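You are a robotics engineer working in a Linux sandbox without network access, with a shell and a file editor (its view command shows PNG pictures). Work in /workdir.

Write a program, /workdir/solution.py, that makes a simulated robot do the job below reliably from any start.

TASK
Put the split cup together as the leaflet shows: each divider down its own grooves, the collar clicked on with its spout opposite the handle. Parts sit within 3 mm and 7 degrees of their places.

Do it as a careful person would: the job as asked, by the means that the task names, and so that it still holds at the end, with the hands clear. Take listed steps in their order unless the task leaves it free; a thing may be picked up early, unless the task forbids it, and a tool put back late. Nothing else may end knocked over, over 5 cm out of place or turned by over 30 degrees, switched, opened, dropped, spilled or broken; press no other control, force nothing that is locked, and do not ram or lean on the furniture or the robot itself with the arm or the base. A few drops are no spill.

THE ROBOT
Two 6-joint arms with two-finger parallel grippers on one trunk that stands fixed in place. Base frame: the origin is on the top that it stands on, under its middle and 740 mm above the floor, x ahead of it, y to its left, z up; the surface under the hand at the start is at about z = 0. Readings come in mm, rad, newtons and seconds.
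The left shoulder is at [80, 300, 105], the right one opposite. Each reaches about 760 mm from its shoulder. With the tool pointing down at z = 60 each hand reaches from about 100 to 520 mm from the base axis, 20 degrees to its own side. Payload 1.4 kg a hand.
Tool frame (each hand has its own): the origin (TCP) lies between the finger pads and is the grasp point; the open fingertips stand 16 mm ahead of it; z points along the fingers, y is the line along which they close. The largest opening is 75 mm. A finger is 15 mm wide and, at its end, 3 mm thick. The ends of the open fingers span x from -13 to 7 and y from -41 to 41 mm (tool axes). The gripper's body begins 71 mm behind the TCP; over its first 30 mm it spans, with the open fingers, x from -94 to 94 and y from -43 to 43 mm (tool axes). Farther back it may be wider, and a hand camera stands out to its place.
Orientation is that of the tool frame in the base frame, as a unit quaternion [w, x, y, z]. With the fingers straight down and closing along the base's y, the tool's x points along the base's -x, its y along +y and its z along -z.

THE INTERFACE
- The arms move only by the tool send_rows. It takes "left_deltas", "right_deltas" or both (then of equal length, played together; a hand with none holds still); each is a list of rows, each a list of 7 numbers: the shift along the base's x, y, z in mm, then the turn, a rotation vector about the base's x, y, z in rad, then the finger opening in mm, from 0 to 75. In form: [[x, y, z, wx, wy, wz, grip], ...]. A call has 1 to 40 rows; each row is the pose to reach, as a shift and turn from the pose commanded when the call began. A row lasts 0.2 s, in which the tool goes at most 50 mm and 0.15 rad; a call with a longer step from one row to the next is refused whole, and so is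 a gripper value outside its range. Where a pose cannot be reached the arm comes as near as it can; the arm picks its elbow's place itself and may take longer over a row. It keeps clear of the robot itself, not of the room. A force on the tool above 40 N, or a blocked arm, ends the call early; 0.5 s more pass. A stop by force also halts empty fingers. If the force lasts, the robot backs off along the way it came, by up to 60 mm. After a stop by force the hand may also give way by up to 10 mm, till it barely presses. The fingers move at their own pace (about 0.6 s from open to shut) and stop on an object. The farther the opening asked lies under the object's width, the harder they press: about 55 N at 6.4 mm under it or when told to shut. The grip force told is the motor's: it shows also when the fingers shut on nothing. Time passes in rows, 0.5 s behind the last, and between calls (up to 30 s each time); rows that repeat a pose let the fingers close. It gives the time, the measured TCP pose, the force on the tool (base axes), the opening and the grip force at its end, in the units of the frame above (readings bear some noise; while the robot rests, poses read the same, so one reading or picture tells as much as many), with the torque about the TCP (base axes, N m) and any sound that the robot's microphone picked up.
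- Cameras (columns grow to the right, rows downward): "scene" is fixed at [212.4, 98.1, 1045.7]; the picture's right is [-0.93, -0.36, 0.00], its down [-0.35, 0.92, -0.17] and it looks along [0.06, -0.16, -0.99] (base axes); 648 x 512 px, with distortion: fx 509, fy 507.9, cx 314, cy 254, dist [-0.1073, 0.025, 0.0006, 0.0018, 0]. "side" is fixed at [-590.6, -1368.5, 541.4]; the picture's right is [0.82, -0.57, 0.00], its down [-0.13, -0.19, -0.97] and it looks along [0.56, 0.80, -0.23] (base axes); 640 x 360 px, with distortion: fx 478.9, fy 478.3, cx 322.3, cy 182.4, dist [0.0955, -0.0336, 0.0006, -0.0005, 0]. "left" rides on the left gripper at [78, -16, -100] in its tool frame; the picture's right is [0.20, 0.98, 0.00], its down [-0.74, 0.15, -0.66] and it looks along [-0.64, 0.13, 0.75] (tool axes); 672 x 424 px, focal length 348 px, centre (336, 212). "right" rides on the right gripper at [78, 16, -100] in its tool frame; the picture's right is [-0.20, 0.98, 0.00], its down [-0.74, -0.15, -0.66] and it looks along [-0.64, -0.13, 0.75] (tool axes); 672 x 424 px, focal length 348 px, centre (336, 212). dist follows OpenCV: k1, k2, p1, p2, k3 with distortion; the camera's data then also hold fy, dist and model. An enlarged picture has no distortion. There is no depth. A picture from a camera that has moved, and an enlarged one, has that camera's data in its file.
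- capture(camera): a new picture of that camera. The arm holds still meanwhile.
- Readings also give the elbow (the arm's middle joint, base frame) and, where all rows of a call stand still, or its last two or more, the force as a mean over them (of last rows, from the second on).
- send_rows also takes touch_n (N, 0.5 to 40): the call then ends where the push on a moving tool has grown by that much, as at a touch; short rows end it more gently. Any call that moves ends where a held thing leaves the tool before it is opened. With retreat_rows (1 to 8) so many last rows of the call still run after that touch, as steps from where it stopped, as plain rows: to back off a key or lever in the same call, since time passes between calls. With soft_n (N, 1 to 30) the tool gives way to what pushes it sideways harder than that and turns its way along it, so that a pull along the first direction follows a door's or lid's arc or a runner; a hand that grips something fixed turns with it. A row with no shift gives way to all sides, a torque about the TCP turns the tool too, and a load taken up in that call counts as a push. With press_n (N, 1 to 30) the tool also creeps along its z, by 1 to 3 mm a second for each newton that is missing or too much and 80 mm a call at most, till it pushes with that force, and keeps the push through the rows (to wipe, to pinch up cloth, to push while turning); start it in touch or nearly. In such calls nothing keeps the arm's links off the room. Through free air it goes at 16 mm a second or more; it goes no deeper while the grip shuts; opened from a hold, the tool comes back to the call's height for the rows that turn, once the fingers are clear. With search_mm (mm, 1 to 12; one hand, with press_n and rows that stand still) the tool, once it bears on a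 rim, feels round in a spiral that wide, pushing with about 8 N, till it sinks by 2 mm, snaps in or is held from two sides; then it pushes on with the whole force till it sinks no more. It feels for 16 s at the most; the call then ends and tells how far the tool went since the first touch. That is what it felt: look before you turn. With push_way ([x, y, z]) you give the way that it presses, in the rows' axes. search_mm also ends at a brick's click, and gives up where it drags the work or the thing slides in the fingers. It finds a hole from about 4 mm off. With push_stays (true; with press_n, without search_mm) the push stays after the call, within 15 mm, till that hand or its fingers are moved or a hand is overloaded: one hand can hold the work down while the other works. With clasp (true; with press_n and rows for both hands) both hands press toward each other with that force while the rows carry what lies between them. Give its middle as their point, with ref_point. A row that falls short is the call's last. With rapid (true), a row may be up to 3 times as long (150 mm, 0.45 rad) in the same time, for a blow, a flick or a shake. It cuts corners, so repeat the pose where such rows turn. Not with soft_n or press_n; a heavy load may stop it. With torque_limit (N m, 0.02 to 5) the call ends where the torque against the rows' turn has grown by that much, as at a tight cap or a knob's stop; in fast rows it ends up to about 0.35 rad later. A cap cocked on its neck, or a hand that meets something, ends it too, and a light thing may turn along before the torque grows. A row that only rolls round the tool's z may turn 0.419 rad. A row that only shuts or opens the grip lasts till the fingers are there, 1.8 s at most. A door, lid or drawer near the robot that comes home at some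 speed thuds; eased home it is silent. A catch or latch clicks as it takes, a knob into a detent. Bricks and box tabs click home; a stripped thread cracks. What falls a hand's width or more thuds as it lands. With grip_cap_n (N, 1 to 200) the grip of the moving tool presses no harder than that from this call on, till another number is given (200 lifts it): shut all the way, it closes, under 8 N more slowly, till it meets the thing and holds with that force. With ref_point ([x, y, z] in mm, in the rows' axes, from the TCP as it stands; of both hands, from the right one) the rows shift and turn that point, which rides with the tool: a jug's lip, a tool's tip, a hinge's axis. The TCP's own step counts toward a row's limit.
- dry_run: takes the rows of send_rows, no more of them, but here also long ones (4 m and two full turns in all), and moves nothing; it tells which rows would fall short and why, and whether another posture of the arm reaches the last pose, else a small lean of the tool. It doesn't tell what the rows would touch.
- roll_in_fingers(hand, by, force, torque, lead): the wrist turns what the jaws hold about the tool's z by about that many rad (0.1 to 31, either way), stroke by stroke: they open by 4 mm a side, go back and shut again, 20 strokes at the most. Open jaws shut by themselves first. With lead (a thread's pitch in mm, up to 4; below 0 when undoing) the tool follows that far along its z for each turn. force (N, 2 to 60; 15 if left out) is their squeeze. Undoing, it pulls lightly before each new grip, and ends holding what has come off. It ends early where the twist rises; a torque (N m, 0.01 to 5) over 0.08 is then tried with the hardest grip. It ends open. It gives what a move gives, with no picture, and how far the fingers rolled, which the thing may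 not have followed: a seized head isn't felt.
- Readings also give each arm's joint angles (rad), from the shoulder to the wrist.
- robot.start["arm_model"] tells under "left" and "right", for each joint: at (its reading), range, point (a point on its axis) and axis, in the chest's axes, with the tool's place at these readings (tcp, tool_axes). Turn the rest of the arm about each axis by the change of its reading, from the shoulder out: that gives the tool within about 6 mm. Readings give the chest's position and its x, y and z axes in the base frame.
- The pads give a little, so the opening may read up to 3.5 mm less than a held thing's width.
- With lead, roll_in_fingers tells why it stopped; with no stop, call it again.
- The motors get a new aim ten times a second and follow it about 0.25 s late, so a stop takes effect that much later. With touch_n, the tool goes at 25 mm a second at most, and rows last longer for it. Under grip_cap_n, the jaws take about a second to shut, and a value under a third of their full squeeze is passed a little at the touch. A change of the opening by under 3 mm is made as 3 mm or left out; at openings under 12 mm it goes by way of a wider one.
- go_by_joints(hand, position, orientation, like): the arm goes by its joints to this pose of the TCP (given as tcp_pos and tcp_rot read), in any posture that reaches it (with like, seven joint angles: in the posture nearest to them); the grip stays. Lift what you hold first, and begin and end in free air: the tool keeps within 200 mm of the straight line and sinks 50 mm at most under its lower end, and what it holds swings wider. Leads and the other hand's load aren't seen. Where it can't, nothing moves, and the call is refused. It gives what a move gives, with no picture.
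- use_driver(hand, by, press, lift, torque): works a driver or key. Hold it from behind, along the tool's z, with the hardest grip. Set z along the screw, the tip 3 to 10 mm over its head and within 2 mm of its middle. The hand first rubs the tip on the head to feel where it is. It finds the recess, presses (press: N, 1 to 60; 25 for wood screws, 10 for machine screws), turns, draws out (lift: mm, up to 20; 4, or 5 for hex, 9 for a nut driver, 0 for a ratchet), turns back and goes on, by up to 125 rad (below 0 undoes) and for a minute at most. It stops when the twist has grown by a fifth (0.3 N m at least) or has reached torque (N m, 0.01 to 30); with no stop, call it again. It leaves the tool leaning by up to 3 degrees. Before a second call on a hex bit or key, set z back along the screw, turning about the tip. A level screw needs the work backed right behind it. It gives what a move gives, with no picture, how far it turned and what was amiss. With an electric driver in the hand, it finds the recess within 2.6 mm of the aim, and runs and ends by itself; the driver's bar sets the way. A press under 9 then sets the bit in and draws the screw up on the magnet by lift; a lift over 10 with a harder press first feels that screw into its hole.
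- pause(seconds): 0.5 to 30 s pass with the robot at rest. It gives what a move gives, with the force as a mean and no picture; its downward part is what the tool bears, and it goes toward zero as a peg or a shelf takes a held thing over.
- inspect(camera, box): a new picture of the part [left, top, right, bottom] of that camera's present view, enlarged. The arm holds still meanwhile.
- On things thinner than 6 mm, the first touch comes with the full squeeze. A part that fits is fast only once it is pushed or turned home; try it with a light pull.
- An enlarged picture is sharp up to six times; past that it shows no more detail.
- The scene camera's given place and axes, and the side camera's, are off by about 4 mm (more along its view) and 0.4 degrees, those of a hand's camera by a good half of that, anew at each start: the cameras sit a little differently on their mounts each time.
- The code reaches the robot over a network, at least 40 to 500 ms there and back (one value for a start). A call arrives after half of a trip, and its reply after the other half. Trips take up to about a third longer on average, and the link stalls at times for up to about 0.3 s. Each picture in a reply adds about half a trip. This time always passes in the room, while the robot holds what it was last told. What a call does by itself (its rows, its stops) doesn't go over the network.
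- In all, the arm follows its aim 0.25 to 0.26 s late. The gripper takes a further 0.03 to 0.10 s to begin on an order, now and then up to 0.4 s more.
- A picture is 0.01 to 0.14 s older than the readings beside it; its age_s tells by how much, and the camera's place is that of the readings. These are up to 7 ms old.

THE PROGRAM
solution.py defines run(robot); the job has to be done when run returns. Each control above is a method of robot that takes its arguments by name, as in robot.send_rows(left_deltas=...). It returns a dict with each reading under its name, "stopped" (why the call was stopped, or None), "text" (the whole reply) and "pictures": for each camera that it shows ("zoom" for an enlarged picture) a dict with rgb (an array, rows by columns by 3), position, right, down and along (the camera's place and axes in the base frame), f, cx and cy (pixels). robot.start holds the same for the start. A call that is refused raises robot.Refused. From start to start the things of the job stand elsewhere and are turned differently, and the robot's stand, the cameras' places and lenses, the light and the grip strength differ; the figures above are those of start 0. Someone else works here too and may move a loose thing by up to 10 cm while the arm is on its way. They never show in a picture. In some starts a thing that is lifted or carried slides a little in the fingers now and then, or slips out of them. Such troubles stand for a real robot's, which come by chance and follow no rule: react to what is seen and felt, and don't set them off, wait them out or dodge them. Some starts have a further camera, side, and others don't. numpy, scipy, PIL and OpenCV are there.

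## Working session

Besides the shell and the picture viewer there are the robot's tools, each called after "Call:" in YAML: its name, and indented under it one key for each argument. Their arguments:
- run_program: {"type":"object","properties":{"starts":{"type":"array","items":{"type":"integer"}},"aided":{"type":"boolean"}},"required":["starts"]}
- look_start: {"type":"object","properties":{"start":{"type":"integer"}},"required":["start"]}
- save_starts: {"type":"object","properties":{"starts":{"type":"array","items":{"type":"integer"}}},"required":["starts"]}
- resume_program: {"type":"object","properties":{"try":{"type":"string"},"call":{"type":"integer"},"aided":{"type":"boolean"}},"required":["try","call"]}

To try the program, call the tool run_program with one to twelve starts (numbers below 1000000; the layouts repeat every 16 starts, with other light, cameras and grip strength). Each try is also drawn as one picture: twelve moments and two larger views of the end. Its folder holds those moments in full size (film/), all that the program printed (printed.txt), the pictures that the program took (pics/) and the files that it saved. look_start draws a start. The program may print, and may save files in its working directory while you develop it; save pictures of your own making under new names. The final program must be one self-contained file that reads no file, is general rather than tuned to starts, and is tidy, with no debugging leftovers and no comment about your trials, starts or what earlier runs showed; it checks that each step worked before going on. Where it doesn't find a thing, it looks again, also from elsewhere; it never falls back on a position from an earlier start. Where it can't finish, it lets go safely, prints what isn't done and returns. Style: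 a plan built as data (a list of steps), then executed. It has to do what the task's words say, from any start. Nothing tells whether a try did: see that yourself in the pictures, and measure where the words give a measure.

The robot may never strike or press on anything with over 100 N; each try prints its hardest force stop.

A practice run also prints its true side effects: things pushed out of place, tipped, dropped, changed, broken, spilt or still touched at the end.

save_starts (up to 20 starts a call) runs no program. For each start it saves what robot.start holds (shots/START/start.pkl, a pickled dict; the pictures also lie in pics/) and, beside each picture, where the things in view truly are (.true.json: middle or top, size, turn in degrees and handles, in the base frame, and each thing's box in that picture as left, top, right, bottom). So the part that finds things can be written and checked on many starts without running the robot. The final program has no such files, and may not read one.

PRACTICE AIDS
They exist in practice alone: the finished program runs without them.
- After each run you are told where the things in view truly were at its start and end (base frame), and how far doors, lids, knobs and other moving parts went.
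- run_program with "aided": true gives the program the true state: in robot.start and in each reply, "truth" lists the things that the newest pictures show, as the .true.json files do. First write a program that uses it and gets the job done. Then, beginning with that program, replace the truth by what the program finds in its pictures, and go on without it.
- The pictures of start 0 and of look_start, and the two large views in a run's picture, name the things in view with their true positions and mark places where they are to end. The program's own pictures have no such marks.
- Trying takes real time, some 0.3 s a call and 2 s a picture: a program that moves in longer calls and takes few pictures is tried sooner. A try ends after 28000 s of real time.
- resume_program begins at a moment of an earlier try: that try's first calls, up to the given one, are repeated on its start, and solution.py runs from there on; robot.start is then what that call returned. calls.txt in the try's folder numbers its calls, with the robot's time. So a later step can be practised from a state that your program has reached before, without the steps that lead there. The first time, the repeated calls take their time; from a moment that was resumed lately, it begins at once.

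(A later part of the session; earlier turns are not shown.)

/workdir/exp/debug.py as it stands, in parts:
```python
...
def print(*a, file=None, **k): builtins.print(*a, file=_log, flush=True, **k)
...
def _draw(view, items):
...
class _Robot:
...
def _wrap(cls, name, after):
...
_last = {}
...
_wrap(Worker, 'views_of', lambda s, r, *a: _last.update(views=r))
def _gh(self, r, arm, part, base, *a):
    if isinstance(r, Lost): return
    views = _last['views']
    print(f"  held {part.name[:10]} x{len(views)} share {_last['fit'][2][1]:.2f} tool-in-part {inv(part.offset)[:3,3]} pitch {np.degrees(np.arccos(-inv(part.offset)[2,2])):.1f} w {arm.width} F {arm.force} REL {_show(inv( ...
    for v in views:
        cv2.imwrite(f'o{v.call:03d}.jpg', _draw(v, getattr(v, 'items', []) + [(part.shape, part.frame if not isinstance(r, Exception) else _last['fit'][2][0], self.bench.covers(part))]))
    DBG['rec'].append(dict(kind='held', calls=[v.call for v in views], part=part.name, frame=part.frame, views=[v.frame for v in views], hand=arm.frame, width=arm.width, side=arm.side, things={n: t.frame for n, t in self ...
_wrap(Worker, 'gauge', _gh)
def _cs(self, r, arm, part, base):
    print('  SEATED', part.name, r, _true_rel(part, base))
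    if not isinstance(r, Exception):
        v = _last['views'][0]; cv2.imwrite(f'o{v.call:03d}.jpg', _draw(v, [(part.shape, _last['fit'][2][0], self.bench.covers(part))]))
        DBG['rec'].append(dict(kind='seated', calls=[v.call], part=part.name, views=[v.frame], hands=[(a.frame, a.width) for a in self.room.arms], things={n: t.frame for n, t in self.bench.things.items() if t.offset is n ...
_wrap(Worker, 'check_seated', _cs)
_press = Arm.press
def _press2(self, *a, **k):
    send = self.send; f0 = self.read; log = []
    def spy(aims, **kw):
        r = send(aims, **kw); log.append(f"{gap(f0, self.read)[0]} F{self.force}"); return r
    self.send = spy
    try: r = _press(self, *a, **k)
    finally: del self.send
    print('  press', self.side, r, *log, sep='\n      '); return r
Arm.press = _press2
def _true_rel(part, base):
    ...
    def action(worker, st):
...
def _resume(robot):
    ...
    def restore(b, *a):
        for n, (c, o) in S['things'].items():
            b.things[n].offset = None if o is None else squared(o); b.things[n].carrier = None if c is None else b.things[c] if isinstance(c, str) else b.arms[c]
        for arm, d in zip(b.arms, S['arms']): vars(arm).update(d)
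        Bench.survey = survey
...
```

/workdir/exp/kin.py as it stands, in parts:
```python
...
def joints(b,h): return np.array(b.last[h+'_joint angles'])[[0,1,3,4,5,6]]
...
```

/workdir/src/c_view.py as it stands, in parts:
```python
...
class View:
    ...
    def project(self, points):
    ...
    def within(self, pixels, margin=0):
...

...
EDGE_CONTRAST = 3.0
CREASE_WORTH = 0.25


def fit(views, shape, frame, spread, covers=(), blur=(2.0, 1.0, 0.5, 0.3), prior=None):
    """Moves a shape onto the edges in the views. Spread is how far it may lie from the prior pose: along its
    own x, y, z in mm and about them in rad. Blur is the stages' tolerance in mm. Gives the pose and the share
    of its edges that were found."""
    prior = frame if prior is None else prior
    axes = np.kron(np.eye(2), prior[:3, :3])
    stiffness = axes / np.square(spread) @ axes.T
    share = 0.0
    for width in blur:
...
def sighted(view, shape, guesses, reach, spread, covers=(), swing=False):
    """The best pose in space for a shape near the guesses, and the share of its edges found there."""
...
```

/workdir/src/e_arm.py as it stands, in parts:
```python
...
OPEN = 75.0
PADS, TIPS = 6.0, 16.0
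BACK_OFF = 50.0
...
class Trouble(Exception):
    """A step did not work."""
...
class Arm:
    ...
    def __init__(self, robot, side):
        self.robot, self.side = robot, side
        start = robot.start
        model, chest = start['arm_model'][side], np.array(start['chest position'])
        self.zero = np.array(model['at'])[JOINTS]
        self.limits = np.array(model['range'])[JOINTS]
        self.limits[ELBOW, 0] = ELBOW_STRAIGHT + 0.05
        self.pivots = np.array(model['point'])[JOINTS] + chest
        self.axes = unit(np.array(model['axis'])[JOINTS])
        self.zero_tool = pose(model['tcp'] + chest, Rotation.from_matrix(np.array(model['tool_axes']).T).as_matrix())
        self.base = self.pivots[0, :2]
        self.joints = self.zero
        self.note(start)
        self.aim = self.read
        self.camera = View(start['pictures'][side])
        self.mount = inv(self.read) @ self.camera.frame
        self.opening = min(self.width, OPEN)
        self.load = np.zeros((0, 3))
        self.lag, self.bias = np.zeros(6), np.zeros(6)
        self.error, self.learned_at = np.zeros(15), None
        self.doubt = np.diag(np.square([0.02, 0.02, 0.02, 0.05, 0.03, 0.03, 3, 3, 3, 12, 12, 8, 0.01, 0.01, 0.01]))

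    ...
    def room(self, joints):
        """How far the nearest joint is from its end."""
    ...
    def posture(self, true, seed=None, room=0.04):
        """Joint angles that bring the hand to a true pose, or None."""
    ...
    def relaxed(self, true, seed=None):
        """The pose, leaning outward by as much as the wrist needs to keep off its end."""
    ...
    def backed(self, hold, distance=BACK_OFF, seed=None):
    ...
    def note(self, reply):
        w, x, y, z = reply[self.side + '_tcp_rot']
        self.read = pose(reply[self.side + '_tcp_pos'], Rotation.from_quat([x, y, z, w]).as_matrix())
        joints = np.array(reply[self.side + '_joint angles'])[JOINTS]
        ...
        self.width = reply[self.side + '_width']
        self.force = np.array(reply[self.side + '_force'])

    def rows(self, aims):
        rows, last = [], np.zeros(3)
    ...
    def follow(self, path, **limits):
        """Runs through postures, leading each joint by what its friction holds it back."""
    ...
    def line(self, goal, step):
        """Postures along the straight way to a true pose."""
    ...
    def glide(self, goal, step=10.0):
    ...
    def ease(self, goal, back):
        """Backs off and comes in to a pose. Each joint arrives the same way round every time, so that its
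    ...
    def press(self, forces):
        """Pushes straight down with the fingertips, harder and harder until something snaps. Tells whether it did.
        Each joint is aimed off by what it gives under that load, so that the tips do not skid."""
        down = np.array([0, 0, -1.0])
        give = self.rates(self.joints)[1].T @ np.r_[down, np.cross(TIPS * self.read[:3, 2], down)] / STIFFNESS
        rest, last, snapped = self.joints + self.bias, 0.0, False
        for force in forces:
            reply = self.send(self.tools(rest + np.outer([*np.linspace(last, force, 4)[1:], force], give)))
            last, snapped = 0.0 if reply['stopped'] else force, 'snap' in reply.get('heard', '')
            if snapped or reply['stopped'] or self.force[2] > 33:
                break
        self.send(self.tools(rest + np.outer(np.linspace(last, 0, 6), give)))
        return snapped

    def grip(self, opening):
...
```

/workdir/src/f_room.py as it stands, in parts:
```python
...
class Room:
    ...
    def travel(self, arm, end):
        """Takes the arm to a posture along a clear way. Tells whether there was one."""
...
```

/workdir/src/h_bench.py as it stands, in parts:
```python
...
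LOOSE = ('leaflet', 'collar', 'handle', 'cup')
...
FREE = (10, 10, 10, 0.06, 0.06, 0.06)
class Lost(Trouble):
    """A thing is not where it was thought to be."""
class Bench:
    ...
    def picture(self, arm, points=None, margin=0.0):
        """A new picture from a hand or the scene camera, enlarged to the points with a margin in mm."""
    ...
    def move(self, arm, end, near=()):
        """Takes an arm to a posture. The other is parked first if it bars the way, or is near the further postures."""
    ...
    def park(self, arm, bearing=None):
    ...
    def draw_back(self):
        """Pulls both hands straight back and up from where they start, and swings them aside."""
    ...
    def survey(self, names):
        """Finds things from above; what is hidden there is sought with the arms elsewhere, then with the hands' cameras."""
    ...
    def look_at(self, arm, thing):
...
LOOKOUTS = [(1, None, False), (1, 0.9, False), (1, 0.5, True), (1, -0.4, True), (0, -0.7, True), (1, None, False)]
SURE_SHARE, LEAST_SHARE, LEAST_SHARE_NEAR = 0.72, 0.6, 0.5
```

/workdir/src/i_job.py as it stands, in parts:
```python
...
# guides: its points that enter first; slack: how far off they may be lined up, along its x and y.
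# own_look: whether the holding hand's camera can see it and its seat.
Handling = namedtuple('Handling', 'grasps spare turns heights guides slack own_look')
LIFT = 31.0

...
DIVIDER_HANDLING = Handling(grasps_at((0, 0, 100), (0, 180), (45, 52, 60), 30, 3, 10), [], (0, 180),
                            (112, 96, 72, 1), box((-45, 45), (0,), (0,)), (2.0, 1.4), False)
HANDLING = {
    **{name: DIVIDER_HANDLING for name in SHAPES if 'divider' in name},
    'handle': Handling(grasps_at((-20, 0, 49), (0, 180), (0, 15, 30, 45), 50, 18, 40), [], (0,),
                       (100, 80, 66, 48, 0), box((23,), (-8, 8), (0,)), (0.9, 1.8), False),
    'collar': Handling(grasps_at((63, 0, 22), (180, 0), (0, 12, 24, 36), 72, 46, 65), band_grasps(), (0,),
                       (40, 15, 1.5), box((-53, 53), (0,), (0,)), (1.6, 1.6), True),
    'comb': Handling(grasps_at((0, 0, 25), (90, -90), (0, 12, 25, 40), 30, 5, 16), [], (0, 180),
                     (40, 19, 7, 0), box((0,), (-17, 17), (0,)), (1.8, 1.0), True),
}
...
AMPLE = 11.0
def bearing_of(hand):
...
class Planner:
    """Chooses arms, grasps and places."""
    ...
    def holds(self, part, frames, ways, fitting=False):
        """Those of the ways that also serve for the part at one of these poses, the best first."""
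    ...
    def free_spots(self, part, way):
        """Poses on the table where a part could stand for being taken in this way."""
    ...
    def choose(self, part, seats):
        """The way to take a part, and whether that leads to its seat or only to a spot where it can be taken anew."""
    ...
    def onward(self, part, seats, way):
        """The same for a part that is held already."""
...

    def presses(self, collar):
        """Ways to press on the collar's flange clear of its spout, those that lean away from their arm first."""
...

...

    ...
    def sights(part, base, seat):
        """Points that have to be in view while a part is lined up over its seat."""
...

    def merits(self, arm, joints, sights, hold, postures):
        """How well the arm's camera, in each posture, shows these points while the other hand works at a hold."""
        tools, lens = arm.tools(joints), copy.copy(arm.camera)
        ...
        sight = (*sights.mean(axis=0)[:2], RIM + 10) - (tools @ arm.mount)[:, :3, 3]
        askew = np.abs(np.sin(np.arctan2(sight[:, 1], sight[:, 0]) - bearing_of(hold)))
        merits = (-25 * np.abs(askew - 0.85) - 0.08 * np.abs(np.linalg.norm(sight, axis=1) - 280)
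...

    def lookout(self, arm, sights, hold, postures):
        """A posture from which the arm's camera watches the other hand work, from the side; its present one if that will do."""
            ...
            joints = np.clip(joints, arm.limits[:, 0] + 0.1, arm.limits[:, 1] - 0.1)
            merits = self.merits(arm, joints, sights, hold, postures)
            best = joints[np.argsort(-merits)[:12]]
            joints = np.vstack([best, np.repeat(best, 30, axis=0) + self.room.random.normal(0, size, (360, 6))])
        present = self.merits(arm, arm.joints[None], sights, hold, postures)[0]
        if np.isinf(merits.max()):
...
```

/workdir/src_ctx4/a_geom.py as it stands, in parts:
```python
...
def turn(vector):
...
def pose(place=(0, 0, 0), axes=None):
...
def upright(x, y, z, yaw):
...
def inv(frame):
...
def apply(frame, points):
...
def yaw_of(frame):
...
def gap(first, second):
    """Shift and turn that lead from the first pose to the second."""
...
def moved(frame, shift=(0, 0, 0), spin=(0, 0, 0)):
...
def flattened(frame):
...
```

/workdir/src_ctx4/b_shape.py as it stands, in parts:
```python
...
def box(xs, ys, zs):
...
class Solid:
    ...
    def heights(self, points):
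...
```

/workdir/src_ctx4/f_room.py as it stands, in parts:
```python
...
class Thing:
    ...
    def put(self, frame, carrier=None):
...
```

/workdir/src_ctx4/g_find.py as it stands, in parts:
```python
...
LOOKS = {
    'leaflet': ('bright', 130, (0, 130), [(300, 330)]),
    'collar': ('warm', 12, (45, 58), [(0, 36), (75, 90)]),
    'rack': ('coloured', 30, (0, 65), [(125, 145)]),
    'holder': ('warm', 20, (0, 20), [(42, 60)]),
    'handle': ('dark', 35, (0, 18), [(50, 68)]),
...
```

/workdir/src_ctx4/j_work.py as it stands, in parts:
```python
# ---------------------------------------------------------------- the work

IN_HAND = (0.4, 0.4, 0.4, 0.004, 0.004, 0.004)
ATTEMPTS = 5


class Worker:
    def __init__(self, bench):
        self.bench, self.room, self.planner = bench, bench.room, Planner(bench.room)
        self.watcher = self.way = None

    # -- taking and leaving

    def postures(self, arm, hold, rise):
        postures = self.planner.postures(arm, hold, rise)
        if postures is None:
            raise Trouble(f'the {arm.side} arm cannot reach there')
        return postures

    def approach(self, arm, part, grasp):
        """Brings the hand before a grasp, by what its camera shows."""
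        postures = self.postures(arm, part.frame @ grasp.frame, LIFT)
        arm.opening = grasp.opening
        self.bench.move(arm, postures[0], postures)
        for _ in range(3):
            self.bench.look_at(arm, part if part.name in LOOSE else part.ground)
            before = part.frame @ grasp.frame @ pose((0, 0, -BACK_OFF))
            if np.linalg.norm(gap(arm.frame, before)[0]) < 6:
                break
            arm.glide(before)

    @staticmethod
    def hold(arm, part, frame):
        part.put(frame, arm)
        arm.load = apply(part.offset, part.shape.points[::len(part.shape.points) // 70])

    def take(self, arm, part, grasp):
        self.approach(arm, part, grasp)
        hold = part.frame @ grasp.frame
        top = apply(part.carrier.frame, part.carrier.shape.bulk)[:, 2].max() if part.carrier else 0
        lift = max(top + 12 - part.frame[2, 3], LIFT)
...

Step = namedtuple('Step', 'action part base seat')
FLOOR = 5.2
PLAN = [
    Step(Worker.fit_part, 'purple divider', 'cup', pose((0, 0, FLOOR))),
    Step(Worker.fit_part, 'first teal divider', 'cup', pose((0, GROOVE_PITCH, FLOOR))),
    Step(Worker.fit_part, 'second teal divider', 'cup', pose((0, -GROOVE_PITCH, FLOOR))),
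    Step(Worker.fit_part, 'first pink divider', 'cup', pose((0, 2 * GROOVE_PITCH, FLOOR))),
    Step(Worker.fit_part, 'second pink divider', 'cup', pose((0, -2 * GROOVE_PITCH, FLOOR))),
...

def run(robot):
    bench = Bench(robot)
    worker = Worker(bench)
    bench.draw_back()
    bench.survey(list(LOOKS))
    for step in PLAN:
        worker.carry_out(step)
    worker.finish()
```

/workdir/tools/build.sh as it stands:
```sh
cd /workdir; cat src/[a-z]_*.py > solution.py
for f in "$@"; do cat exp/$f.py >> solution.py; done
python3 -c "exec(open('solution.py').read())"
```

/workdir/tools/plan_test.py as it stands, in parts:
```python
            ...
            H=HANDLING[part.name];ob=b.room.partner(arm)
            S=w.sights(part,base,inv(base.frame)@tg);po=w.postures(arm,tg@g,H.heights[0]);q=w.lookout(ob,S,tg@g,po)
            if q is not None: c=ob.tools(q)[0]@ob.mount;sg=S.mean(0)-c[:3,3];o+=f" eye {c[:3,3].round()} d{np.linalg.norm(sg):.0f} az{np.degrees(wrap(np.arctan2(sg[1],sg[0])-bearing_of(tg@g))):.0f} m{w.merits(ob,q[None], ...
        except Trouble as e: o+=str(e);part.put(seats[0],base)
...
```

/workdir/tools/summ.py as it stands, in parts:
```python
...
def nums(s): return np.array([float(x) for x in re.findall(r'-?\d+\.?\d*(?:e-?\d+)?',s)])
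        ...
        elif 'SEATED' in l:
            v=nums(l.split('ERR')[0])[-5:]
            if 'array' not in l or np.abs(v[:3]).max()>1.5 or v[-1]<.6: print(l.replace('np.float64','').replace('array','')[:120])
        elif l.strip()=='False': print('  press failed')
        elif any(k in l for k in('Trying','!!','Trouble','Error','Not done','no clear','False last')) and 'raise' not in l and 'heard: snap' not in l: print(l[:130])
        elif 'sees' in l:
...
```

```bash
cd /workdir; python3 - <<'EOF'
def edit(p,*pairs):
    s=open(p).read()
    for a,b in pairs:
        assert s.count(a)==1,(p,a,s.count(a)); s=s.replace(a,b)
    open(p,'w').write(s)
edit('src/e_arm.py',
("        self.joints = self.zero\n","        self.joints, self.heard = self.zero, ''\n"),
("        self.force = np.array(reply[self.side + '_force'])\n","        self.force = np.array(reply[self.side + '_force'])\n        self.heard += reply.get('heard', '')\n"),
('''harder and harder until something snaps. Tells whether it did.
''','''harder and harder until something snaps.
'''),
("rest, last, snapped = self.joints + self.bias, 0.0, False","rest, last = self.joints + self.bias, 0.0"),
("""            last, snapped = 0.0 if reply['stopped'] else force, 'snap' in reply.get('heard', '')
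            if snapped or reply""","""            last = 0.0 if reply['stopped'] else force
            if 'snap' in self.heard or reply"""),
("        return snapped\n",""))
edit('src/i_job.py',
("""# own_look: whether the holding hand's camera can see it and its seat.
Handling = namedtuple('Handling', 'grasps spare turns heights guides slack own_look')
""","""# own_look: whether the holding hand's camera can see it and its seat; play: how it may lie off in the hand.
Handling = namedtuple('Handling', 'grasps spare turns heights guides slack own_look play')
"""),
("(2.0, 1.4), False)","(2.0, 1.4), False, FREE)"),("(0.9, 1.8), False)","(0.9, 1.8), False, FREE)"),("(1.6, 1.6), True)","(1.6, 1.6), True, FREE)"),
("(40, 19, 7, 0), box((0,), (-17, 17), (0,)), (1.8, 1.0), True)","(40, 19, 5, 0), box((0,), (-17, 17), (0,)), (1.8, 1.0), True, (2, 2, 2, 0.02, 0.002, 0.002))"),
("def merits(self, arm, joints, sights, hold, postures):","def merits(self, arm, joints, sights, bearing, postures):"),
("shows these points while the other hand works at a hold.","shows these points, while the other hand points along the bearing."),
("sight[:, 0]) - bearing_of(hold)))","sight[:, 0]) - bearing))"),
("def lookout(self, arm, sights, hold, postures):","def lookout(self, arm, sights, bearing, postures):"),
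("self.merits(arm, joints, sights, hold, postures)","self.merits(arm, joints, sights, bearing, postures)"),
("arm.joints[None], sights, hold, postures)","arm.joints[None], sights, bearing, postures)"))
s=open('src/j_work.py').read()
plan=s[s.index("Step = namedtuple"):s.index("def run(robot)")]
open('src/j_work.py','w').write('''# ---------------------------------------------------------------- the work

IN_HAND = (0.4, 0.4, 0.4, 0.004, 0.004, 0.004)
UNMOVED = (0.15, 0.15, 0.15, 0.002, 0.002, 0.002)
ATTEMPTS = 6


def flat_on_pads(offset, middle):
    """A part's pose in the hand, turned so that its faces lie flat between the pads."""
    across = np.abs(offset[1, :3]).argmax()
    pivot = apply(offset, middle)
    return pose(pivot, turn(np.cross(offset[:3, across] * np.sign(offset[1, across]), (0, 1, 0)))) @ pose(-pivot) @ offset


class Worker:
    def __init__(self, bench):
        self.bench, self.room, self.planner = bench, bench.room, Planner(bench.room)
        self.watcher = self.way = None

    # -- taking and leaving

    def postures(self, arm, hold, rise):
        postures = self.planner.postures(arm, hold, rise)
        if postures is None:
            raise Trouble(f'the {arm.side} arm cannot reach there')
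        return postures

    def approach(self, arm, part, grasp):
        """Brings the hand before a grasp, by what its camera shows. A hand that has not looked yet stays farther off."""
        hold = part.frame @ grasp.frame
        postures = self.postures(arm, hold, LIFT)
        afar = arm.posture(arm.backed(hold, BACK_OFF + 40), postures[0]) if arm.learned_at is None else None
        arm.opening = grasp.opening
        self.bench.move(arm, postures[0] if afar is None else afar, postures)
        for _ in range(4):
            self.bench.look_at(arm, part if part.name in LOOSE else part.ground)
            before = arm.backed(part.frame @ grasp.frame)
            if np.linalg.norm(gap(arm.frame, before)[0]) < 6:
                break
            arm.glide(before)

    @staticmethod
    def hold(arm, part, frame):
        part.put(frame, arm)
        arm.load = apply(part.offset, part.shape.points[::len(part.shape.points) // 70])

    def take(self, arm, part, grasp):
        self.approach(arm, part, grasp)
        hold = part.frame @ grasp.frame
        top = apply(part.carrier.frame, part.carrier.shape.bulk)[:, 2].max() if part.carrier else 0
        lift = max(top + 12 - part.frame[2, 3], LIFT)
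        arm.glide(hold @ pose((0, 0, -20)))
        for _ in range(3):
            arm.glide(hold, 7)
            if np.linalg.norm(gap(arm.frame, hold)[0]) < 2:
                break
        arm.grip(0)
        if abs(arm.width - grasp.width) > 3.5 or arm.width < 0.5:
            arm.grip(grasp.opening)
            arm.glide(arm.backed(arm.frame))
            raise Lost(f'the fingers missed the {part.name}')
        self.hold(arm, part, arm.frame @ flat_on_pads(inv(arm.frame) @ part.frame, part.shape.middle))
        arm.glide(moved(arm.frame, (0, 0, lift)), 6)

    @staticmethod
    def let_go(arm, part, grasp, frame, carrier=None):
        arm.load = arm.load[:0]
        arm.grip(grasp.let_go)
        part.put(frame, carrier)
        arm.glide(arm.backed(arm.frame), 8)

    def set_down(self, arm, part, grasp, spot):
        postures = self.postures(arm, spot @ inv(part.offset), LIFT)
        self.bench.move(arm, postures[-1], postures)
        arm.glide(moved(spot, (0, 0, 12)) @ inv(part.offset), 7)
        arm.follow(arm.line(moved(spot, (0, 0, -5)) @ inv(part.offset), 2), touch_n=12)
        self.let_go(arm, part, grasp, spot)

    # -- measuring

    def post_watcher(self, arm, part, base, seat, bearing, postures):
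        """Sets an arm's camera to watch a seat, if there is room for that beside the other arm's postures."""
        lookout = self.planner.lookout(arm, self.planner.sights(part, base, seat), bearing, postures)
        self.watcher = None if lookout is None else arm
        if self.watcher:
            arm.opening = OPEN
            self.bench.move(arm, lookout)
            self.bench.look_at(arm, base)
        return lookout

    def views_of(self, eyes, part, base):
        """Pictures of a part from these hands, each placed by the thing that the part goes on."""
        for eye in eyes:
            self.bench.look_at(eye, base)
        return [self.bench.picture(eye, apply(part.frame, part.shape.bulk), 18) for eye in eyes]

    def gauge(self, arm, part, base, entered=False):
        """Measures how the held part lies. Once it has entered its seat, only a clearly better pose counts."""
        handling, lens = HANDLING[part.name], self.bench.lens(arm)
        eyes = [self.watcher] if self.watcher else []
        if not eyes or handling.own_look and lens.within(lens.project(apply(base.frame, base.shape.points))).mean() > 0.6:
            eyes.append(arm)
        views, covers = self.views_of(eyes, part, base), self.bench.covers(part)
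        guesses = [arm.frame @ pose((0, 0, PADS), turn((0, angle, 0))) @ pose((0, 0, -PADS)) @ part.offset
                   for angle in (0, -0.08, 0.08, -0.17, 0.17, -0.3, 0.3)]
        spread = np.minimum(handling.play, IN_HAND) if entered or len(views) > 1 else handling.play
        results = []
        for first, other in zip(views, views[::-1]):
            frame, share = sighted(first, part.shape, guesses, 22, spread, covers)
            if other is not first:
                frame, _ = sighted(other, part.shape, [frame], 10, spread, covers)
                frame, share = fit(views, part.shape, frame, handling.play, covers)
            results.append((frame, share))
        if entered:
            frame, share = fit(views, part.shape, part.frame, UNMOVED, covers, FINE)
            results.append((frame, share + 0.08))
        frame, share = max(results, key=lambda result: result[1])
        if share < LEAST_SHARE_HELD:
            raise Trouble(f'the {part.name} cannot be made out in the hand')
        self.hold(arm, part, frame)

    @staticmethod
    def miss(part, seat, height):
        """How far the part is off its line over the seat, in units of its slack, and how far above a height."""
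        handling = HANDLING[part.name]
        off = apply(inv(seat) @ part.frame, handling.guides) - handling.guides
        return np.linalg.norm(off[:, :2] / handling.slack, axis=1).max(), off[:, 2].mean() - height

    def is_seated(self, part, base):
        """Looks whether a part that was let go has sunk to its place, and notes its height if not."""
        seat = inv(base.frame) @ part.frame
        for arm in self.room.arms:
            if self.watcher is None:
                self.post_watcher(arm, part, base, seat, yaw_of(base.frame), self.room.partner(arm).joints)
        if self.watcher is None:
            raise Trouble(f'there is no place from which to see the {part.name}')
        views, covers = self.views_of([self.watcher], part, base), self.bench.covers(part)
        (_, share), *raised = [fit(views, part.shape, moved(part.frame, (0, 0, rise)), IN_HAND, covers, FINE)
                               for rise in (0, *range(5, 36, 3))]
        frame, other = max(raised, key=lambda result: result[1])
        if other > max(share + 0.1, LEAST_SHARE_NEAR) and gap(part.frame, frame)[0][2] > 3:
            part.put(frame, base)
            return False
        return True

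    # -- fitting

    def bring(self, arm, part, base, seat):
        """Carries the held part over its seat, with the other hand's camera watching if there is room for that."""
        handling, partner = HANDLING[part.name], self.room.partner(arm)
        hold = base.frame @ seat @ inv(part.offset)
        postures = self.postures(arm, hold, handling.heights[0])
        lookout = self.post_watcher(partner, part, base, seat, bearing_of(hold), postures)
        if lookout is None and not handling.own_look:
            raise Trouble(f'there is no place from which to watch the {part.name}')
        arrival = arm.posture(moved(base.frame @ seat @ inv(part.offset), (0, 0, handling.heights[0])))
        self.bench.move(arm, arrival, () if self.watcher else postures)
        if self.watcher and not self.room.travel(partner, lookout):
            raise Trouble(f'there is no clear way for the {partner.side} arm')
        self.gauge(arm, part, base)

    def line_up(self, arm, part, base, seat):
        hover = HANDLING[part.name].heights[1]
        for attempt in range(16):
            arm.ease(base.frame @ seat @ pose((0, 0, hover + 2 * (attempt == 0))) @ inv(part.offset), (0, 0, 15))
            allowed = 1 + 0.04 * attempt
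            if self.miss(part, base.frame @ seat, hover)[0] < allowed or attempt == 0:
                self.gauge(arm, part, base)
                if self.miss(part, base.frame @ seat, hover)[0] < allowed:
                    return
        raise Trouble(f'the {part.name} cannot be lined up')

    def lower(self, arm, part, base, seat):
        """Lowers the lined-up part in stages, making up for what the soft arm falls short. Tells whether it went down."""
        stages = HANDLING[part.name].heights[2:]
        for height in stages:
            lead = 0.0
            for _ in range(2):
                arm.follow(arm.line(base.frame @ seat @ pose((0, 0, height - lead)) @ inv(part.offset), 3), touch_n=15)
                if height != stages[-1] or len(stages) == 1:
                    self.gauge(arm, part, base, entered=True)
                aside, lead = self.miss(part, base.frame @ seat, height)
                if not 2.5 < lead < 7:
                    break
            if lead > 4.5 or aside > 3:
                return False
        return True

    def draw_out(self, arm, part, seat):
        below = -self.miss(part, seat, HANDLING[part.name].heights[0])[1]
        arm.follow(arm.line(moved(arm.frame, (0, 0, below)), 5))

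    def insert(self, arm, part, base, seat):
        for _ in range(4):
            try:
                self.line_up(arm, part, base, seat)
                if self.lower(arm, part, base, seat):
                    return
            except Trouble:
                self.draw_out(arm, part, base.frame @ seat)
                raise
            self.draw_out(arm, part, base.frame @ seat)
            self.gauge(arm, part, base)
        raise Trouble(f'the {part.name} does not go in')

    def fit_part(self, step):
        """Takes a part to its seat, by way of a spot on the table where no one grasp will do."""
        part, base = self.bench.things[step.part], self.bench.things[step.base]
        for _ in range(6):
            if part.carrier is base and abs(part.offset[2, 3] - step.seat[2, 3]) < 1 and self.is_seated(part, base):
                return
            seats = [base.frame @ step.seat @ upright(0, 0, 0, np.radians(angle)) for angle in HANDLING[part.name].turns]
            held = part.carrier in self.room.arms
            self.way, final = self.planner.onward(part, seats, self.way) if held else self.planner.choose(part, seats)
            _, arm, grasp, target = self.way
            seat = inv(base.frame) @ target
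            if not held:
                self.take(arm, part, grasp)
            if final:
                self.bring(arm, part, base, seat)
                self.insert(arm, part, base, seat)
                self.let_go(arm, part, grasp, base.frame @ seat, base)
            else:
                self.set_down(arm, part, grasp, target)
                self.bench.survey([part.name])
        raise Trouble(f'the {part.name} does not come to its place')

    def click_on(self, step):
        """Presses on the collar's flange with the open fingertips until it is heard to snap."""
        part, base = self.bench.things[step.part], self.bench.things[step.base]
        for _, arm, grasp, _ in self.planner.presses(part)[:3]:
            if not self.heard('snap'):
                self.approach(arm, part, grasp)
                arm.glide(moved(part.frame @ grasp.frame, (0, 0, 20)))
                for _ in range(4):
                    arm.ease(moved(part.frame @ grasp.frame, (0, 0, 7)), (0, 0, 12))
                    if np.linalg.norm(gap(arm.frame, part.frame @ grasp.frame)[0][:2]) < 2:
                        break
                arm.follow(arm.line(part.frame @ grasp.frame, 2))
                arm.press((12, 20, 25, 29, 33))
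                arm.glide(arm.relaxed(moved(arm.frame, (0, 0, 30))))
        if not self.heard('snap'):
            raise Trouble(f'the {part.name} does not click on')
        part.put(base.frame @ step.seat, base)

    def heard(self, sound):
        return any(sound in arm.heard for arm in self.room.arms)

    # -- going through the plan

    def regroup(self):
        """Gets the arms out of the way and finds the loose things anew."""
        self.watcher = None
        for part in self.bench.things.values():
            arm = part.carrier
            if arm in self.room.arms and arm.width < 0.5:
                arm.load = arm.load[:0]
                part.put(flattened(part.frame))
                if part.name not in LOOSE:
                    raise Trouble(f'the {part.name} has fallen')
            elif arm in self.room.arms:
                self.hold(arm, part, arm.frame @ inv(self.way.grasp.frame))
        self.bench.survey([name for name in LOOSE if self.bench.things[name].carrier is None])
        for arm in self.room.arms:
            arm.learned_at = None

    def carry_out(self, step):
        for attempt in range(ATTEMPTS):
            try:
                if attempt:
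                    self.regroup()
                return step.action(self, step)
            except Trouble as trouble:
                if attempt == ATTEMPTS - 1:
                    raise
                print(f'Trying again: {trouble}.')

    def finish(self):
        """Puts down what is still held and parks both arms, as far as that can be done safely."""
        for arm in self.room.arms:
            try:
                for part in self.bench.things.values():
                    if part.carrier is arm:
                        self.set_down(arm, part, self.way.grasp, self.planner.place_for(part, self.way))
                self.bench.park(arm)
            except (Trouble, self.bench.robot.Refused) as trouble:
                print(f'The {arm.side} arm stays where it is: {trouble}.')


'''+plan+'''def run(robot):
    worker, to_do = Worker(Bench(robot)), list(PLAN)
    try:
        worker.bench.draw_back()
        worker.bench.survey(list(LOOKS))
        while to_do:
            worker.carry_out(to_do[0])
            to_do.pop(0)
    except (Trouble, robot.Refused) as trouble:
        print(f'Stopped: {trouble}. Not done: ' + ', '.join(dict.fromkeys(step.part for step in to_do)) + '.')
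    worker.finish()
''')
edit('src/c_view.py',("CREASE_WORTH = 0.25\n","CREASE_WORTH = 0.25\nFINE = (1.0, 0.5, 0.3)\n"),("blur=(2.0, 1.0, 0.5, 0.3)","blur=(2.0, *FINE)"))
edit('src/h_bench.py',("SURE_SHARE, LEAST_SHARE, LEAST_SHARE_NEAR = 0.72, 0.6, 0.5","SURE_SHARE, LEAST_SHARE, LEAST_SHARE_NEAR, LEAST_SHARE_HELD = 0.72, 0.6, 0.5, 0.43"))
edit('src/i_job.py',("    def presses(self, collar):",'''    def place_for(self, part, way):
        """Somewhere on the table to leave a held part."""
        held = way._replace(leeway=AMPLE, grasp=way.grasp._replace(frame=inv(part.offset)))
        for spot in self.free_spots(part, held):
            if self.holds(part, [spot], [held]):
                return spot
        raise Trouble(f'there is no place for the {part.name}')

    def presses(self, collar):'''))
edit('exp/debug.py',
("""def _cs(self, r, arm, part, base):
    print('  SEATED', part.name, r, _true_rel(part, base))
    if not isinstance(r, Exception):
        v = _last['views'][0]; cv2.imwrite(f'o{v.call:03d}.jpg', _draw(v, [(part.shape, _last['fit'][2][0], self.bench.covers(part))]))
""","""def _cs(self, r, part, base):
    if isinstance(r, Exception): print('  SEATED', part.name, r)
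    else:
        v = _last['views'][0]; F, sh = fit([v], part.shape, part.frame, IN_HAND, self.bench.covers(part), FINE)
        print('  SEATED', part.name, r, gap(part.frame, F)[0], f'{sh:.2f}', _true_rel(part, base))
        cv2.imwrite(f'o{v.call:03d}.jpg', _draw(v, [(part.shape, F, self.bench.covers(part))]))
"""),
("_wrap(Worker, 'check_seated', _cs)","_wrap(Worker, 'is_seated', _cs)"),
("def _gh(self, r, arm, part, base, *a):","def _gh(self, r, arm, part, base, *a, **k):"),
("print('  press', self.side, r, *log","print('  press', self.side, 'snap' in self.heard, *log"),
("for arm, d in zip(b.arms, S['arms']): vars(arm).update(d)","for arm, d in zip(b.arms, S['arms']): vars(arm).update({k: v for k, v in d.items() if k != 'limits'})"))
edit('tools/summ.py',("""            v=nums(l.split('ERR')[0])[-5:]
            if 'array' not in l or np.abs(v[:3]).max()>1.5 or v[-1]<.6: print(l.replace('np.float64','').replace('array','')[:120])
""","""            v=nums(l.split('ERR')[0])[-4:]
            if 'True' not in l or np.abs(v[:3]).max()>1.5 or v[-1]<.5: print(l[:120])
"""),("('Trying',","('Trying','Stopped','stays',"),("elif l.strip()=='False': print('  press failed')","elif l.startswith('  press') and 'False' in l: print('  press failed')"))
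edit('tools/plan_test.py',("w.lookout(ob,S,tg@g,po)","w.lookout(ob,S,bearing_of(tg@g),po)"),("w.merits(ob,q[None],S,tg@g,po)","w.merits(ob,q[None],S,bearing_of(tg@g),po)"))
EOF
sh tools/build.sh debug; time python3 tools/plan_test.py 0 1 2>&1 | cut -c1-170
```

```text
start 0
   purple divider  [11] w3 left p45 b0  eye [ 127. -196.  252.] d294 az122 m112  0.8s
   first teal divider  [11] w3 left p45 b0  eye [ 127. -196.  252.] d299 az121 m111 stay 0.8s
   second teal divider  [11] w3 left p45 b0  eye [ 127. -196.  252.] d287 az123 m101 stay 0.8s
   first pink divider  [11] w3 left p45 b0  eye [ 127. -196.  252.] d307 az120 m110 stay 0.9s
   second pink divider  [11] w3 left p45 b0  eye [ 122. -204.  268.] d298 az125 m112  0.8s
   handle  [11] w18 right p0 b180 [210.  40.] -60 ; [11] w18 left p15 b0  eye [ 145. -147.  278.] d298 az123 m114  1.2s
   collar  [11] w46 right p12 b180  eye [107.  56. 286.] d335 az-119 m111  0.7s
   press ['r11 p20 [-14.  24.]', 'r11 p20 [-24.  14.]', 'l11 p30 [25.  0.]', 'r11 p20 [-28.   0.]', 'l11 p30 [ 0. 25.]', 'r11 p20 [-24. -14.]'] 0.4s
   comb  [11] w5 right p12 b90  eye [217. 109. 260.] d284 az-60 m113  0.8s
start 1
   purple divider  [11] w3 left p52 b0  eye [  76. -224.  302.] d350 az58 m109  0.8s
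   first teal divider  [11] w3 left p52 b0  eye [  76. -224.  302.] d356 az59 m108 stay 0.8s
   second teal divider  [11] w3 left p52 b0  eye [  76. -224.  302.] d344 az57 m96 stay 0.7s
   first pink divider  [11] w3 left p45 b0  eye [  76. -224.  302.] d361 az60 m107 stay 0.8s
   second pink divider  [11] w3 left p52 b0  eye [  32. -240.  271.] d361 az58 m106  0.7s
   handle  [11] w18 right p0 b180 [ 214. -123.] -70 ; [11] w18 left p30 b0  eye [  32. -240.  271.] d363 az66 m101 stay 2.0s
   collar  [10] w13 right p38 b-145 [ 355. -352.] 170 ; [11] w46 right p0 b180  eye [424. 105. 247.] d324 az122 m109  1.5s
   press ['r11 p20 [ 0. 28.]', 'r11 p20 [-14.  24.]', 'r11 p20 [28.  0.]', 'r11 p20 [-24.  14.]', 'r7 p12 [-30.   0.]'] 0.4s
   comb  [11] w5 right p12 b-90  eye [328.  50. 265.] d287 az-122 m112  0.9s
real	0m16.398s
user	0m21.020s
sys	0m0.611s
```

```bash
cd /workdir; grep -h "heard" runs/0[12]*/printed.txt runs/021*/log.txt 2>/dev/null | sed 's/.*heard/heard/' | sort | uniq -c; python3 - <<'EOF'
p='src/j_work.py';s=open(p).read()
s=s.replace("""        self.approach(arm, part, grasp)
        hold = part.frame @ grasp.frame
        top""","""        self.approach(arm, part, grasp)
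        for each in self.room.arms:
            each.heard = ''
        hold = part.frame @ grasp.frame
        top""")
open(p,'w').write(s)
EOF
sh tools/build.sh debug
```

```text
      1 heard']
      8 heard: snap
      1 heard: thud / stopped in row 22 (left hand): the held thing left the tool; the commanded pose is now the measured one
```

Call:
run_program:
  starts: [37,39,49,52,53,54,55,56,57,58]
  aided: true

```text
start 37: the program ran to its end; ended at 459 s after 306 calls; force stops 0; side effects: none; picture: runs/022_start37/film.png
truly, at the start (base frame, mm): purple divider middle [399.0, 180.0, 62.0], turned -90.0 degrees; teal divider middle [357.0, 180.0, 62.0], turned -90.0 degrees; teal divider middle [441.0, 180.0, 62.0], turned -90.0 degrees; pink divider middle [273.0, 180.0, 62.0], turned -90.0 degrees; pink divider middle [315.0, 180.0, 62.0], turned -90.0 degrees; black handle middle [278.0, -160.0, 32.0], turned 37.0 degrees; flow comb middle [278.0, -350.0, 24.0], turned 0.0 degrees; spout collar middle [388.0, -265.0, 14.0], turned 88.0 degrees; split cup middle [338.0, -52.0, 48.0], turned -90.0 degrees; cup leaflet middle [611.0, -27.0, 133.0], turned -91.0 degrees
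truly, at the end (base frame, mm): purple divider middle [343.0, -58.0, 59.0], turned -92.0 degrees; teal divider middle [326.0, -57.0, 59.0], turned -92.0 degrees; teal divider middle [360.0, -58.0, 59.0], turned -92.0 degrees; pink divider middle [309.0, -55.0, 59.0], turned -92.0 degrees; pink divider middle [377.0, -59.0, 59.0], turned -92.0 degrees; black handle middle [347.0, 25.0, 51.0], turned -92.0 degrees; flow comb middle [340.0, -120.0, 115.0], turned 88.0 degrees; spout collar middle [343.0, -69.0, 99.0], turned -92.0 degrees

start 39: the program ran to its end; ended at 419 s after 280 calls; force stops 0; side effects: none; picture: runs/022_start39/film.png
truly, at the start (base frame, mm): purple divider middle [399.0, 180.0, 62.0], turned -90.0 degrees; teal divider middle [357.0, 180.0, 62.0], turned -90.0 degrees; teal divider middle [441.0, 180.0, 62.0], turned -90.0 degrees; pink divider middle [273.0, 180.0, 62.0], turned -90.0 degrees; pink divider middle [315.0, 180.0, 62.0], turned -90.0 degrees; black handle middle [303.0, -215.0, 32.0], turned -45.0 degrees; flow comb middle [278.0, -350.0, 24.0], turned 0.0 degrees; spout collar middle [506.0, -368.0, 14.0], turned -71.0 degrees; split cup middle [338.0, -52.0, 48.0], turned -90.0 degrees; cup leaflet middle [611.0, 30.0, 133.0], turned -83.0 degrees
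truly, at the end (base frame, mm): purple divider middle [342.0, -60.0, 59.0], turned -92.0 degrees; teal divider middle [325.0, -58.0, 59.0], turned -92.0 degrees; teal divider middle [359.0, -60.0, 59.0], turned -92.0 degrees; pink divider middle [308.0, -58.0, 59.0], turned -92.0 degrees; pink divider middle [376.0, -61.0, 59.0], turned -92.0 degrees; black handle middle [345.0, 23.0, 51.0], turned -92.0 degrees; flow comb middle [278.0, -350.0, 24.0], turned 0.0 degrees; spout collar middle [145.0, -152.0, 14.0], turned -49.0 degrees

start 49: the program ran to its end; ended at 679 s after 359 calls; force stops 0; side effects: none; picture: runs/022_start49/film.png
truly, at the start (base frame, mm): purple divider middle [225.0, 56.0, 62.0], turned -45.0 degrees; teal divider middle [196.0, 26.0, 62.0], turned -45.0 degrees; teal divider middle [255.0, 85.0, 62.0], turned -45.0 degrees; pink divider middle [136.0, -34.0, 62.0], turned -45.0 degrees; pink divider middle [166.0, -4.0, 62.0], turned -45.0 degrees; black handle middle [266.0, -409.0, 32.0], turned -154.0 degrees; flow comb middle [515.0, -404.0, 24.0], turned 45.0 degrees; spout collar middle [662.0, -343.0, 14.0], turned 96.0 degrees; cup leaflet middle [536.0, 67.0, 133.0], turned -46.0 degrees; split cup middle [347.0, -152.0, 48.0], turned -45.0 degrees
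truly, at the end (base frame, mm): purple divider middle [345.0, -155.0, 59.0], turned -42.0 degrees; teal divider middle [357.0, -143.0, 59.0], turned -42.0 degrees; teal divider middle [335.0, -168.0, 59.0], turned -42.0 degrees; pink divider middle [370.0, -131.0, 59.0], turned -42.0 degrees; pink divider middle [323.0, -180.0, 59.0], turned -42.0 degrees; black handle middle [285.0, -100.0, 51.0], turned -42.0 degrees; flow comb middle [393.0, -196.0, 115.0], turned 139.0 degrees; spout collar middle [355.0, -162.0, 99.0], turned -41.0 degrees

start 52: the program ran to its end; ended at 426 s after 268 calls; force stops 0; side effects: none; picture: runs/022_start52/film.png
truly, at the start (base frame, mm): purple divider middle [399.0, 180.0, 62.0], turned -90.0 degrees; teal divider middle [357.0, 180.0, 62.0], turned -90.0 degrees; teal divider middle [441.0, 180.0, 62.0], turned -90.0 degrees; pink divider middle [273.0, 180.0, 62.0], turned -90.0 degrees; pink divider middle [315.0, 180.0, 62.0], turned -90.0 degrees; black handle middle [317.0, -167.0, 32.0], turned -66.0 degrees; flow comb middle [278.0, -350.0, 24.0], turned 0.0 degrees; spout collar middle [453.0, -368.0, 14.0], turned 177.0 degrees; split cup middle [338.0, -52.0, 48.0], turned -90.0 degrees; cup leaflet middle [593.0, 32.0, 133.0], turned -92.0 degrees
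truly, at the end (base frame, mm): purple divider middle [338.0, -58.0, 59.0], turned -90.0 degrees; teal divider middle [322.0, -58.0, 59.0], turned -90.0 degrees; teal divider middle [356.0, -58.0, 59.0], turned -90.0 degrees; pink divider middle [305.0, -58.0, 59.0], turned -90.0 degrees; pink divider middle [373.0, -58.0, 59.0], turned -90.0 degrees; black handle middle [339.0, 24.0, 51.0], turned -90.0 degrees; flow comb middle [338.0, -121.0, 115.0], turned 90.0 degrees; spout collar middle [339.0, -70.0, 99.0], turned -90.0 degrees

start 53: the program ran to its end; ended at 435 s after 280 calls; force stops 0; side effects: none; picture: runs/022_start53/film.png
truly, at the start (base frame, mm): purple divider middle [399.0, 180.0, 62.0], turned -90.0 degrees; teal divider middle [357.0, 180.0, 62.0], turned -90.0 degrees; teal divider middle [441.0, 180.0, 62.0], turned -90.0 degrees; pink divider middle [273.0, 180.0, 62.0], turned -90.0 degrees; pink divider middle [315.0, 180.0, 62.0], turned -90.0 degrees; black handle middle [278.0, -160.0, 32.0], turned 37.0 degrees; flow comb middle [278.0, -350.0, 24.0], turned 0.0 degrees; spout collar middle [388.0, -265.0, 14.0], turned 88.0 degrees; split cup middle [338.0, -52.0, 48.0], turned -90.0 degrees; cup leaflet middle [611.0, -27.0, 133.0], turned -91.0 degrees
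truly, at the end (base frame, mm): purple divider middle [339.0, -58.0, 59.0], turned -89.0 degrees; teal divider middle [322.0, -58.0, 59.0], turned -89.0 degrees; teal divider middle [356.0, -59.0, 59.0], turned -89.0 degrees; pink divider middle [305.0, -59.0, 59.0], turned -89.0 degrees; pink divider middle [373.0, -57.0, 59.0], turned -89.0 degrees; black handle middle [338.0, 24.0, 51.0], turned -89.0 degrees; flow comb middle [341.0, -120.0, 115.0], turned 91.0 degrees; spout collar middle [339.0, -69.0, 99.0], turned -89.0 degrees

start 54: the program ran to its end; ended at 469 s after 300 calls; force stops 0; side effects: none; picture: runs/022_start54/film.png
truly, at the start (base frame, mm): purple divider middle [225.0, 56.0, 62.0], turned -45.0 degrees; teal divider middle [196.0, 26.0, 62.0], turned -45.0 degrees; teal divider middle [255.0, 85.0, 62.0], turned -45.0 degrees; pink divider middle [136.0, -34.0, 62.0], turned -45.0 degrees; pink divider middle [166.0, -4.0, 62.0], turned -45.0 degrees; black handle middle [525.0, -185.0, 32.0], turned 60.0 degrees; flow comb middle [515.0, -404.0, 24.0], turned 45.0 degrees; spout collar middle [223.0, -429.0, 14.0], turned 131.0 degrees; split cup middle [347.0, -152.0, 48.0], turned -45.0 degrees; cup leaflet middle [558.0, 60.0, 133.0], turned -46.0 degrees
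truly, at the end (base frame, mm): purple divider middle [354.0, -155.0, 59.0], turned -45.0 degrees; teal divider middle [342.0, -167.0, 59.0], turned -45.0 degrees; teal divider middle [366.0, -142.0, 59.0], turned -45.0 degrees; pink divider middle [329.0, -177.0, 59.0], turned -45.0 degrees; pink divider middle [378.0, -130.0, 59.0], turned -45.0 degrees; black handle middle [296.0, -96.0, 51.0], turned -45.0 degrees; flow comb middle [398.0, -198.0, 115.0], turned 135.0 degrees; spout collar middle [362.0, -162.0, 99.0], turned -45.0 degrees

start 55: the program ran to its end; ended at 388 s after 315 calls; force stops 0; side effects: none; picture: runs/022_start55/film.png
truly, at the start (base frame, mm): purple divider middle [399.0, 180.0, 62.0], turned -90.0 degrees; teal divider middle [357.0, 180.0, 62.0], turned -90.0 degrees; teal divider middle [441.0, 180.0, 62.0], turned -90.0 degrees; pink divider middle [273.0, 180.0, 62.0], turned -90.0 degrees; pink divider middle [315.0, 180.0, 62.0], turned -90.0 degrees; black handle middle [303.0, -215.0, 32.0], turned -45.0 degrees; flow comb middle [278.0, -350.0, 24.0], turned 0.0 degrees; spout collar middle [506.0, -368.0, 14.0], turned -71.0 degrees; split cup middle [338.0, -52.0, 48.0], turned -90.0 degrees; cup leaflet middle [611.0, 30.0, 133.0], turned -83.0 degrees
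truly, at the end (base frame, mm): purple divider middle [342.0, -59.0, 59.0], turned -91.0 degrees; teal divider middle [325.0, -58.0, 59.0], turned -91.0 degrees; teal divider middle [359.0, -60.0, 59.0], turned -91.0 degrees; pink divider middle [308.0, -59.0, 59.0], turned -91.0 degrees; pink divider middle [376.0, -60.0, 59.0], turned -91.0 degrees; black handle middle [343.0, 23.0, 51.0], turned -90.0 degrees; flow comb middle [278.0, -350.0, 24.0], turned 0.0 degrees; spout collar middle [143.0, -158.0, 14.0], turned -48.0 degrees

start 56: the program ran to its end; ended at 462 s after 300 calls; force stops 0; side effects: none; picture: runs/022_start56/film.png
truly, at the start (base frame, mm): purple divider middle [399.0, 180.0, 62.0], turned -90.0 degrees; teal divider middle [357.0, 180.0, 62.0], turned -90.0 degrees; teal divider middle [441.0, 180.0, 62.0], turned -90.0 degrees; pink divider middle [273.0, 180.0, 62.0], turned -90.0 degrees; pink divider middle [315.0, 180.0, 62.0], turned -90.0 degrees; black handle middle [199.0, -410.0, 32.0], turned 164.0 degrees; flow comb middle [278.0, -350.0, 24.0], turned 0.0 degrees; spout collar middle [468.0, -314.0, 14.0], turned 49.0 degrees; split cup middle [338.0, -52.0, 48.0], turned -90.0 degrees; cup leaflet middle [617.0, 16.0, 133.0], turned -86.0 degrees
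truly, at the end (base frame, mm): purple divider middle [340.0, -56.0, 59.0], turned -91.0 degrees; teal divider middle [323.0, -56.0, 59.0], turned -91.0 degrees; teal divider middle [357.0, -56.0, 59.0], turned -91.0 degrees; pink divider middle [306.0, -55.0, 59.0], turned -91.0 degrees; pink divider middle [374.0, -57.0, 59.0], turned -91.0 degrees; black handle middle [341.0, 26.0, 51.0], turned -91.0 degrees; flow comb middle [338.0, -118.0, 115.0], turned -92.0 degrees; spout collar middle [340.0, -67.0, 99.0], turned -92.0 degrees

start 57: the program ran to its end; ended at 481 s after 288 calls; force stops 0; side effects: none; picture: runs/022_start57/film.png
truly, at the start (base frame, mm): purple divider middle [399.0, 180.0, 62.0], turned -90.0 degrees; teal divider middle [357.0, 180.0, 62.0], turned -90.0 degrees; teal divider middle [441.0, 180.0, 62.0], turned -90.0 degrees; pink divider middle [273.0, 180.0, 62.0], turned -90.0 degrees; pink divider middle [315.0, 180.0, 62.0], turned -90.0 degrees; black handle middle [204.0, -393.0, 32.0], turned -63.0 degrees; flow comb middle [278.0, -350.0, 24.0], turned 0.0 degrees; spout collar middle [419.0, -225.0, 14.0], turned 81.0 degrees; split cup middle [338.0, -52.0, 48.0], turned -90.0 degrees; cup leaflet middle [635.0, 31.0, 133.0], turned -90.0 degrees
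truly, at the end (base frame, mm): purple divider middle [340.0, -58.0, 59.0], turned -90.0 degrees; teal divider middle [357.0, -59.0, 59.0], turned -90.0 degrees; teal divider middle [323.0, -58.0, 59.0], turned -90.0 degrees; pink divider middle [374.0, -58.0, 59.0], turned -90.0 degrees; pink divider middle [306.0, -58.0, 59.0], turned -90.0 degrees; black handle middle [340.0, 24.0, 51.0], turned -90.0 degrees; flow comb middle [340.0, -120.0, 115.0], turned 90.0 degrees; spout collar middle [340.0, -70.0, 99.0], turned -90.0 degrees

start 58: the program ran to its end; ended at 412 s after 252 calls; force stops 0; side effects: none; picture: runs/022_start58/film.png
truly, at the start (base frame, mm): purple divider middle [399.0, 180.0, 62.0], turned -90.0 degrees; teal divider middle [357.0, 180.0, 62.0], turned -90.0 degrees; teal divider middle [441.0, 180.0, 62.0], turned -90.0 degrees; pink divider middle [273.0, 180.0, 62.0], turned -90.0 degrees; pink divider middle [315.0, 180.0, 62.0], turned -90.0 degrees; black handle middle [486.0, 24.0, 32.0], turned -79.0 degrees; flow comb middle [278.0, -350.0, 24.0], turned 0.0 degrees; spout collar middle [533.0, -358.0, 14.0], turned -162.0 degrees; split cup middle [338.0, -52.0, 48.0], turned -90.0 degrees; cup leaflet middle [630.0, -27.0, 133.0], turned -92.0 degrees
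truly, at the end (base frame, mm): purple divider middle [339.0, -58.0, 59.0], turned -91.0 degrees; teal divider middle [356.0, -58.0, 59.0], turned -91.0 degrees; teal divider middle [322.0, -59.0, 59.0], turned -91.0 degrees; pink divider middle [373.0, -59.0, 59.0], turned -91.0 degrees; pink divider middle [305.0, -57.0, 59.0], turned -91.0 degrees; black handle middle [340.0, 24.0, 51.0], turned -91.0 degrees; flow comb middle [338.0, -122.0, 115.0], turned 89.0 degrees; spout collar middle [339.0, -70.0, 99.0], turned -91.0 degrees
```

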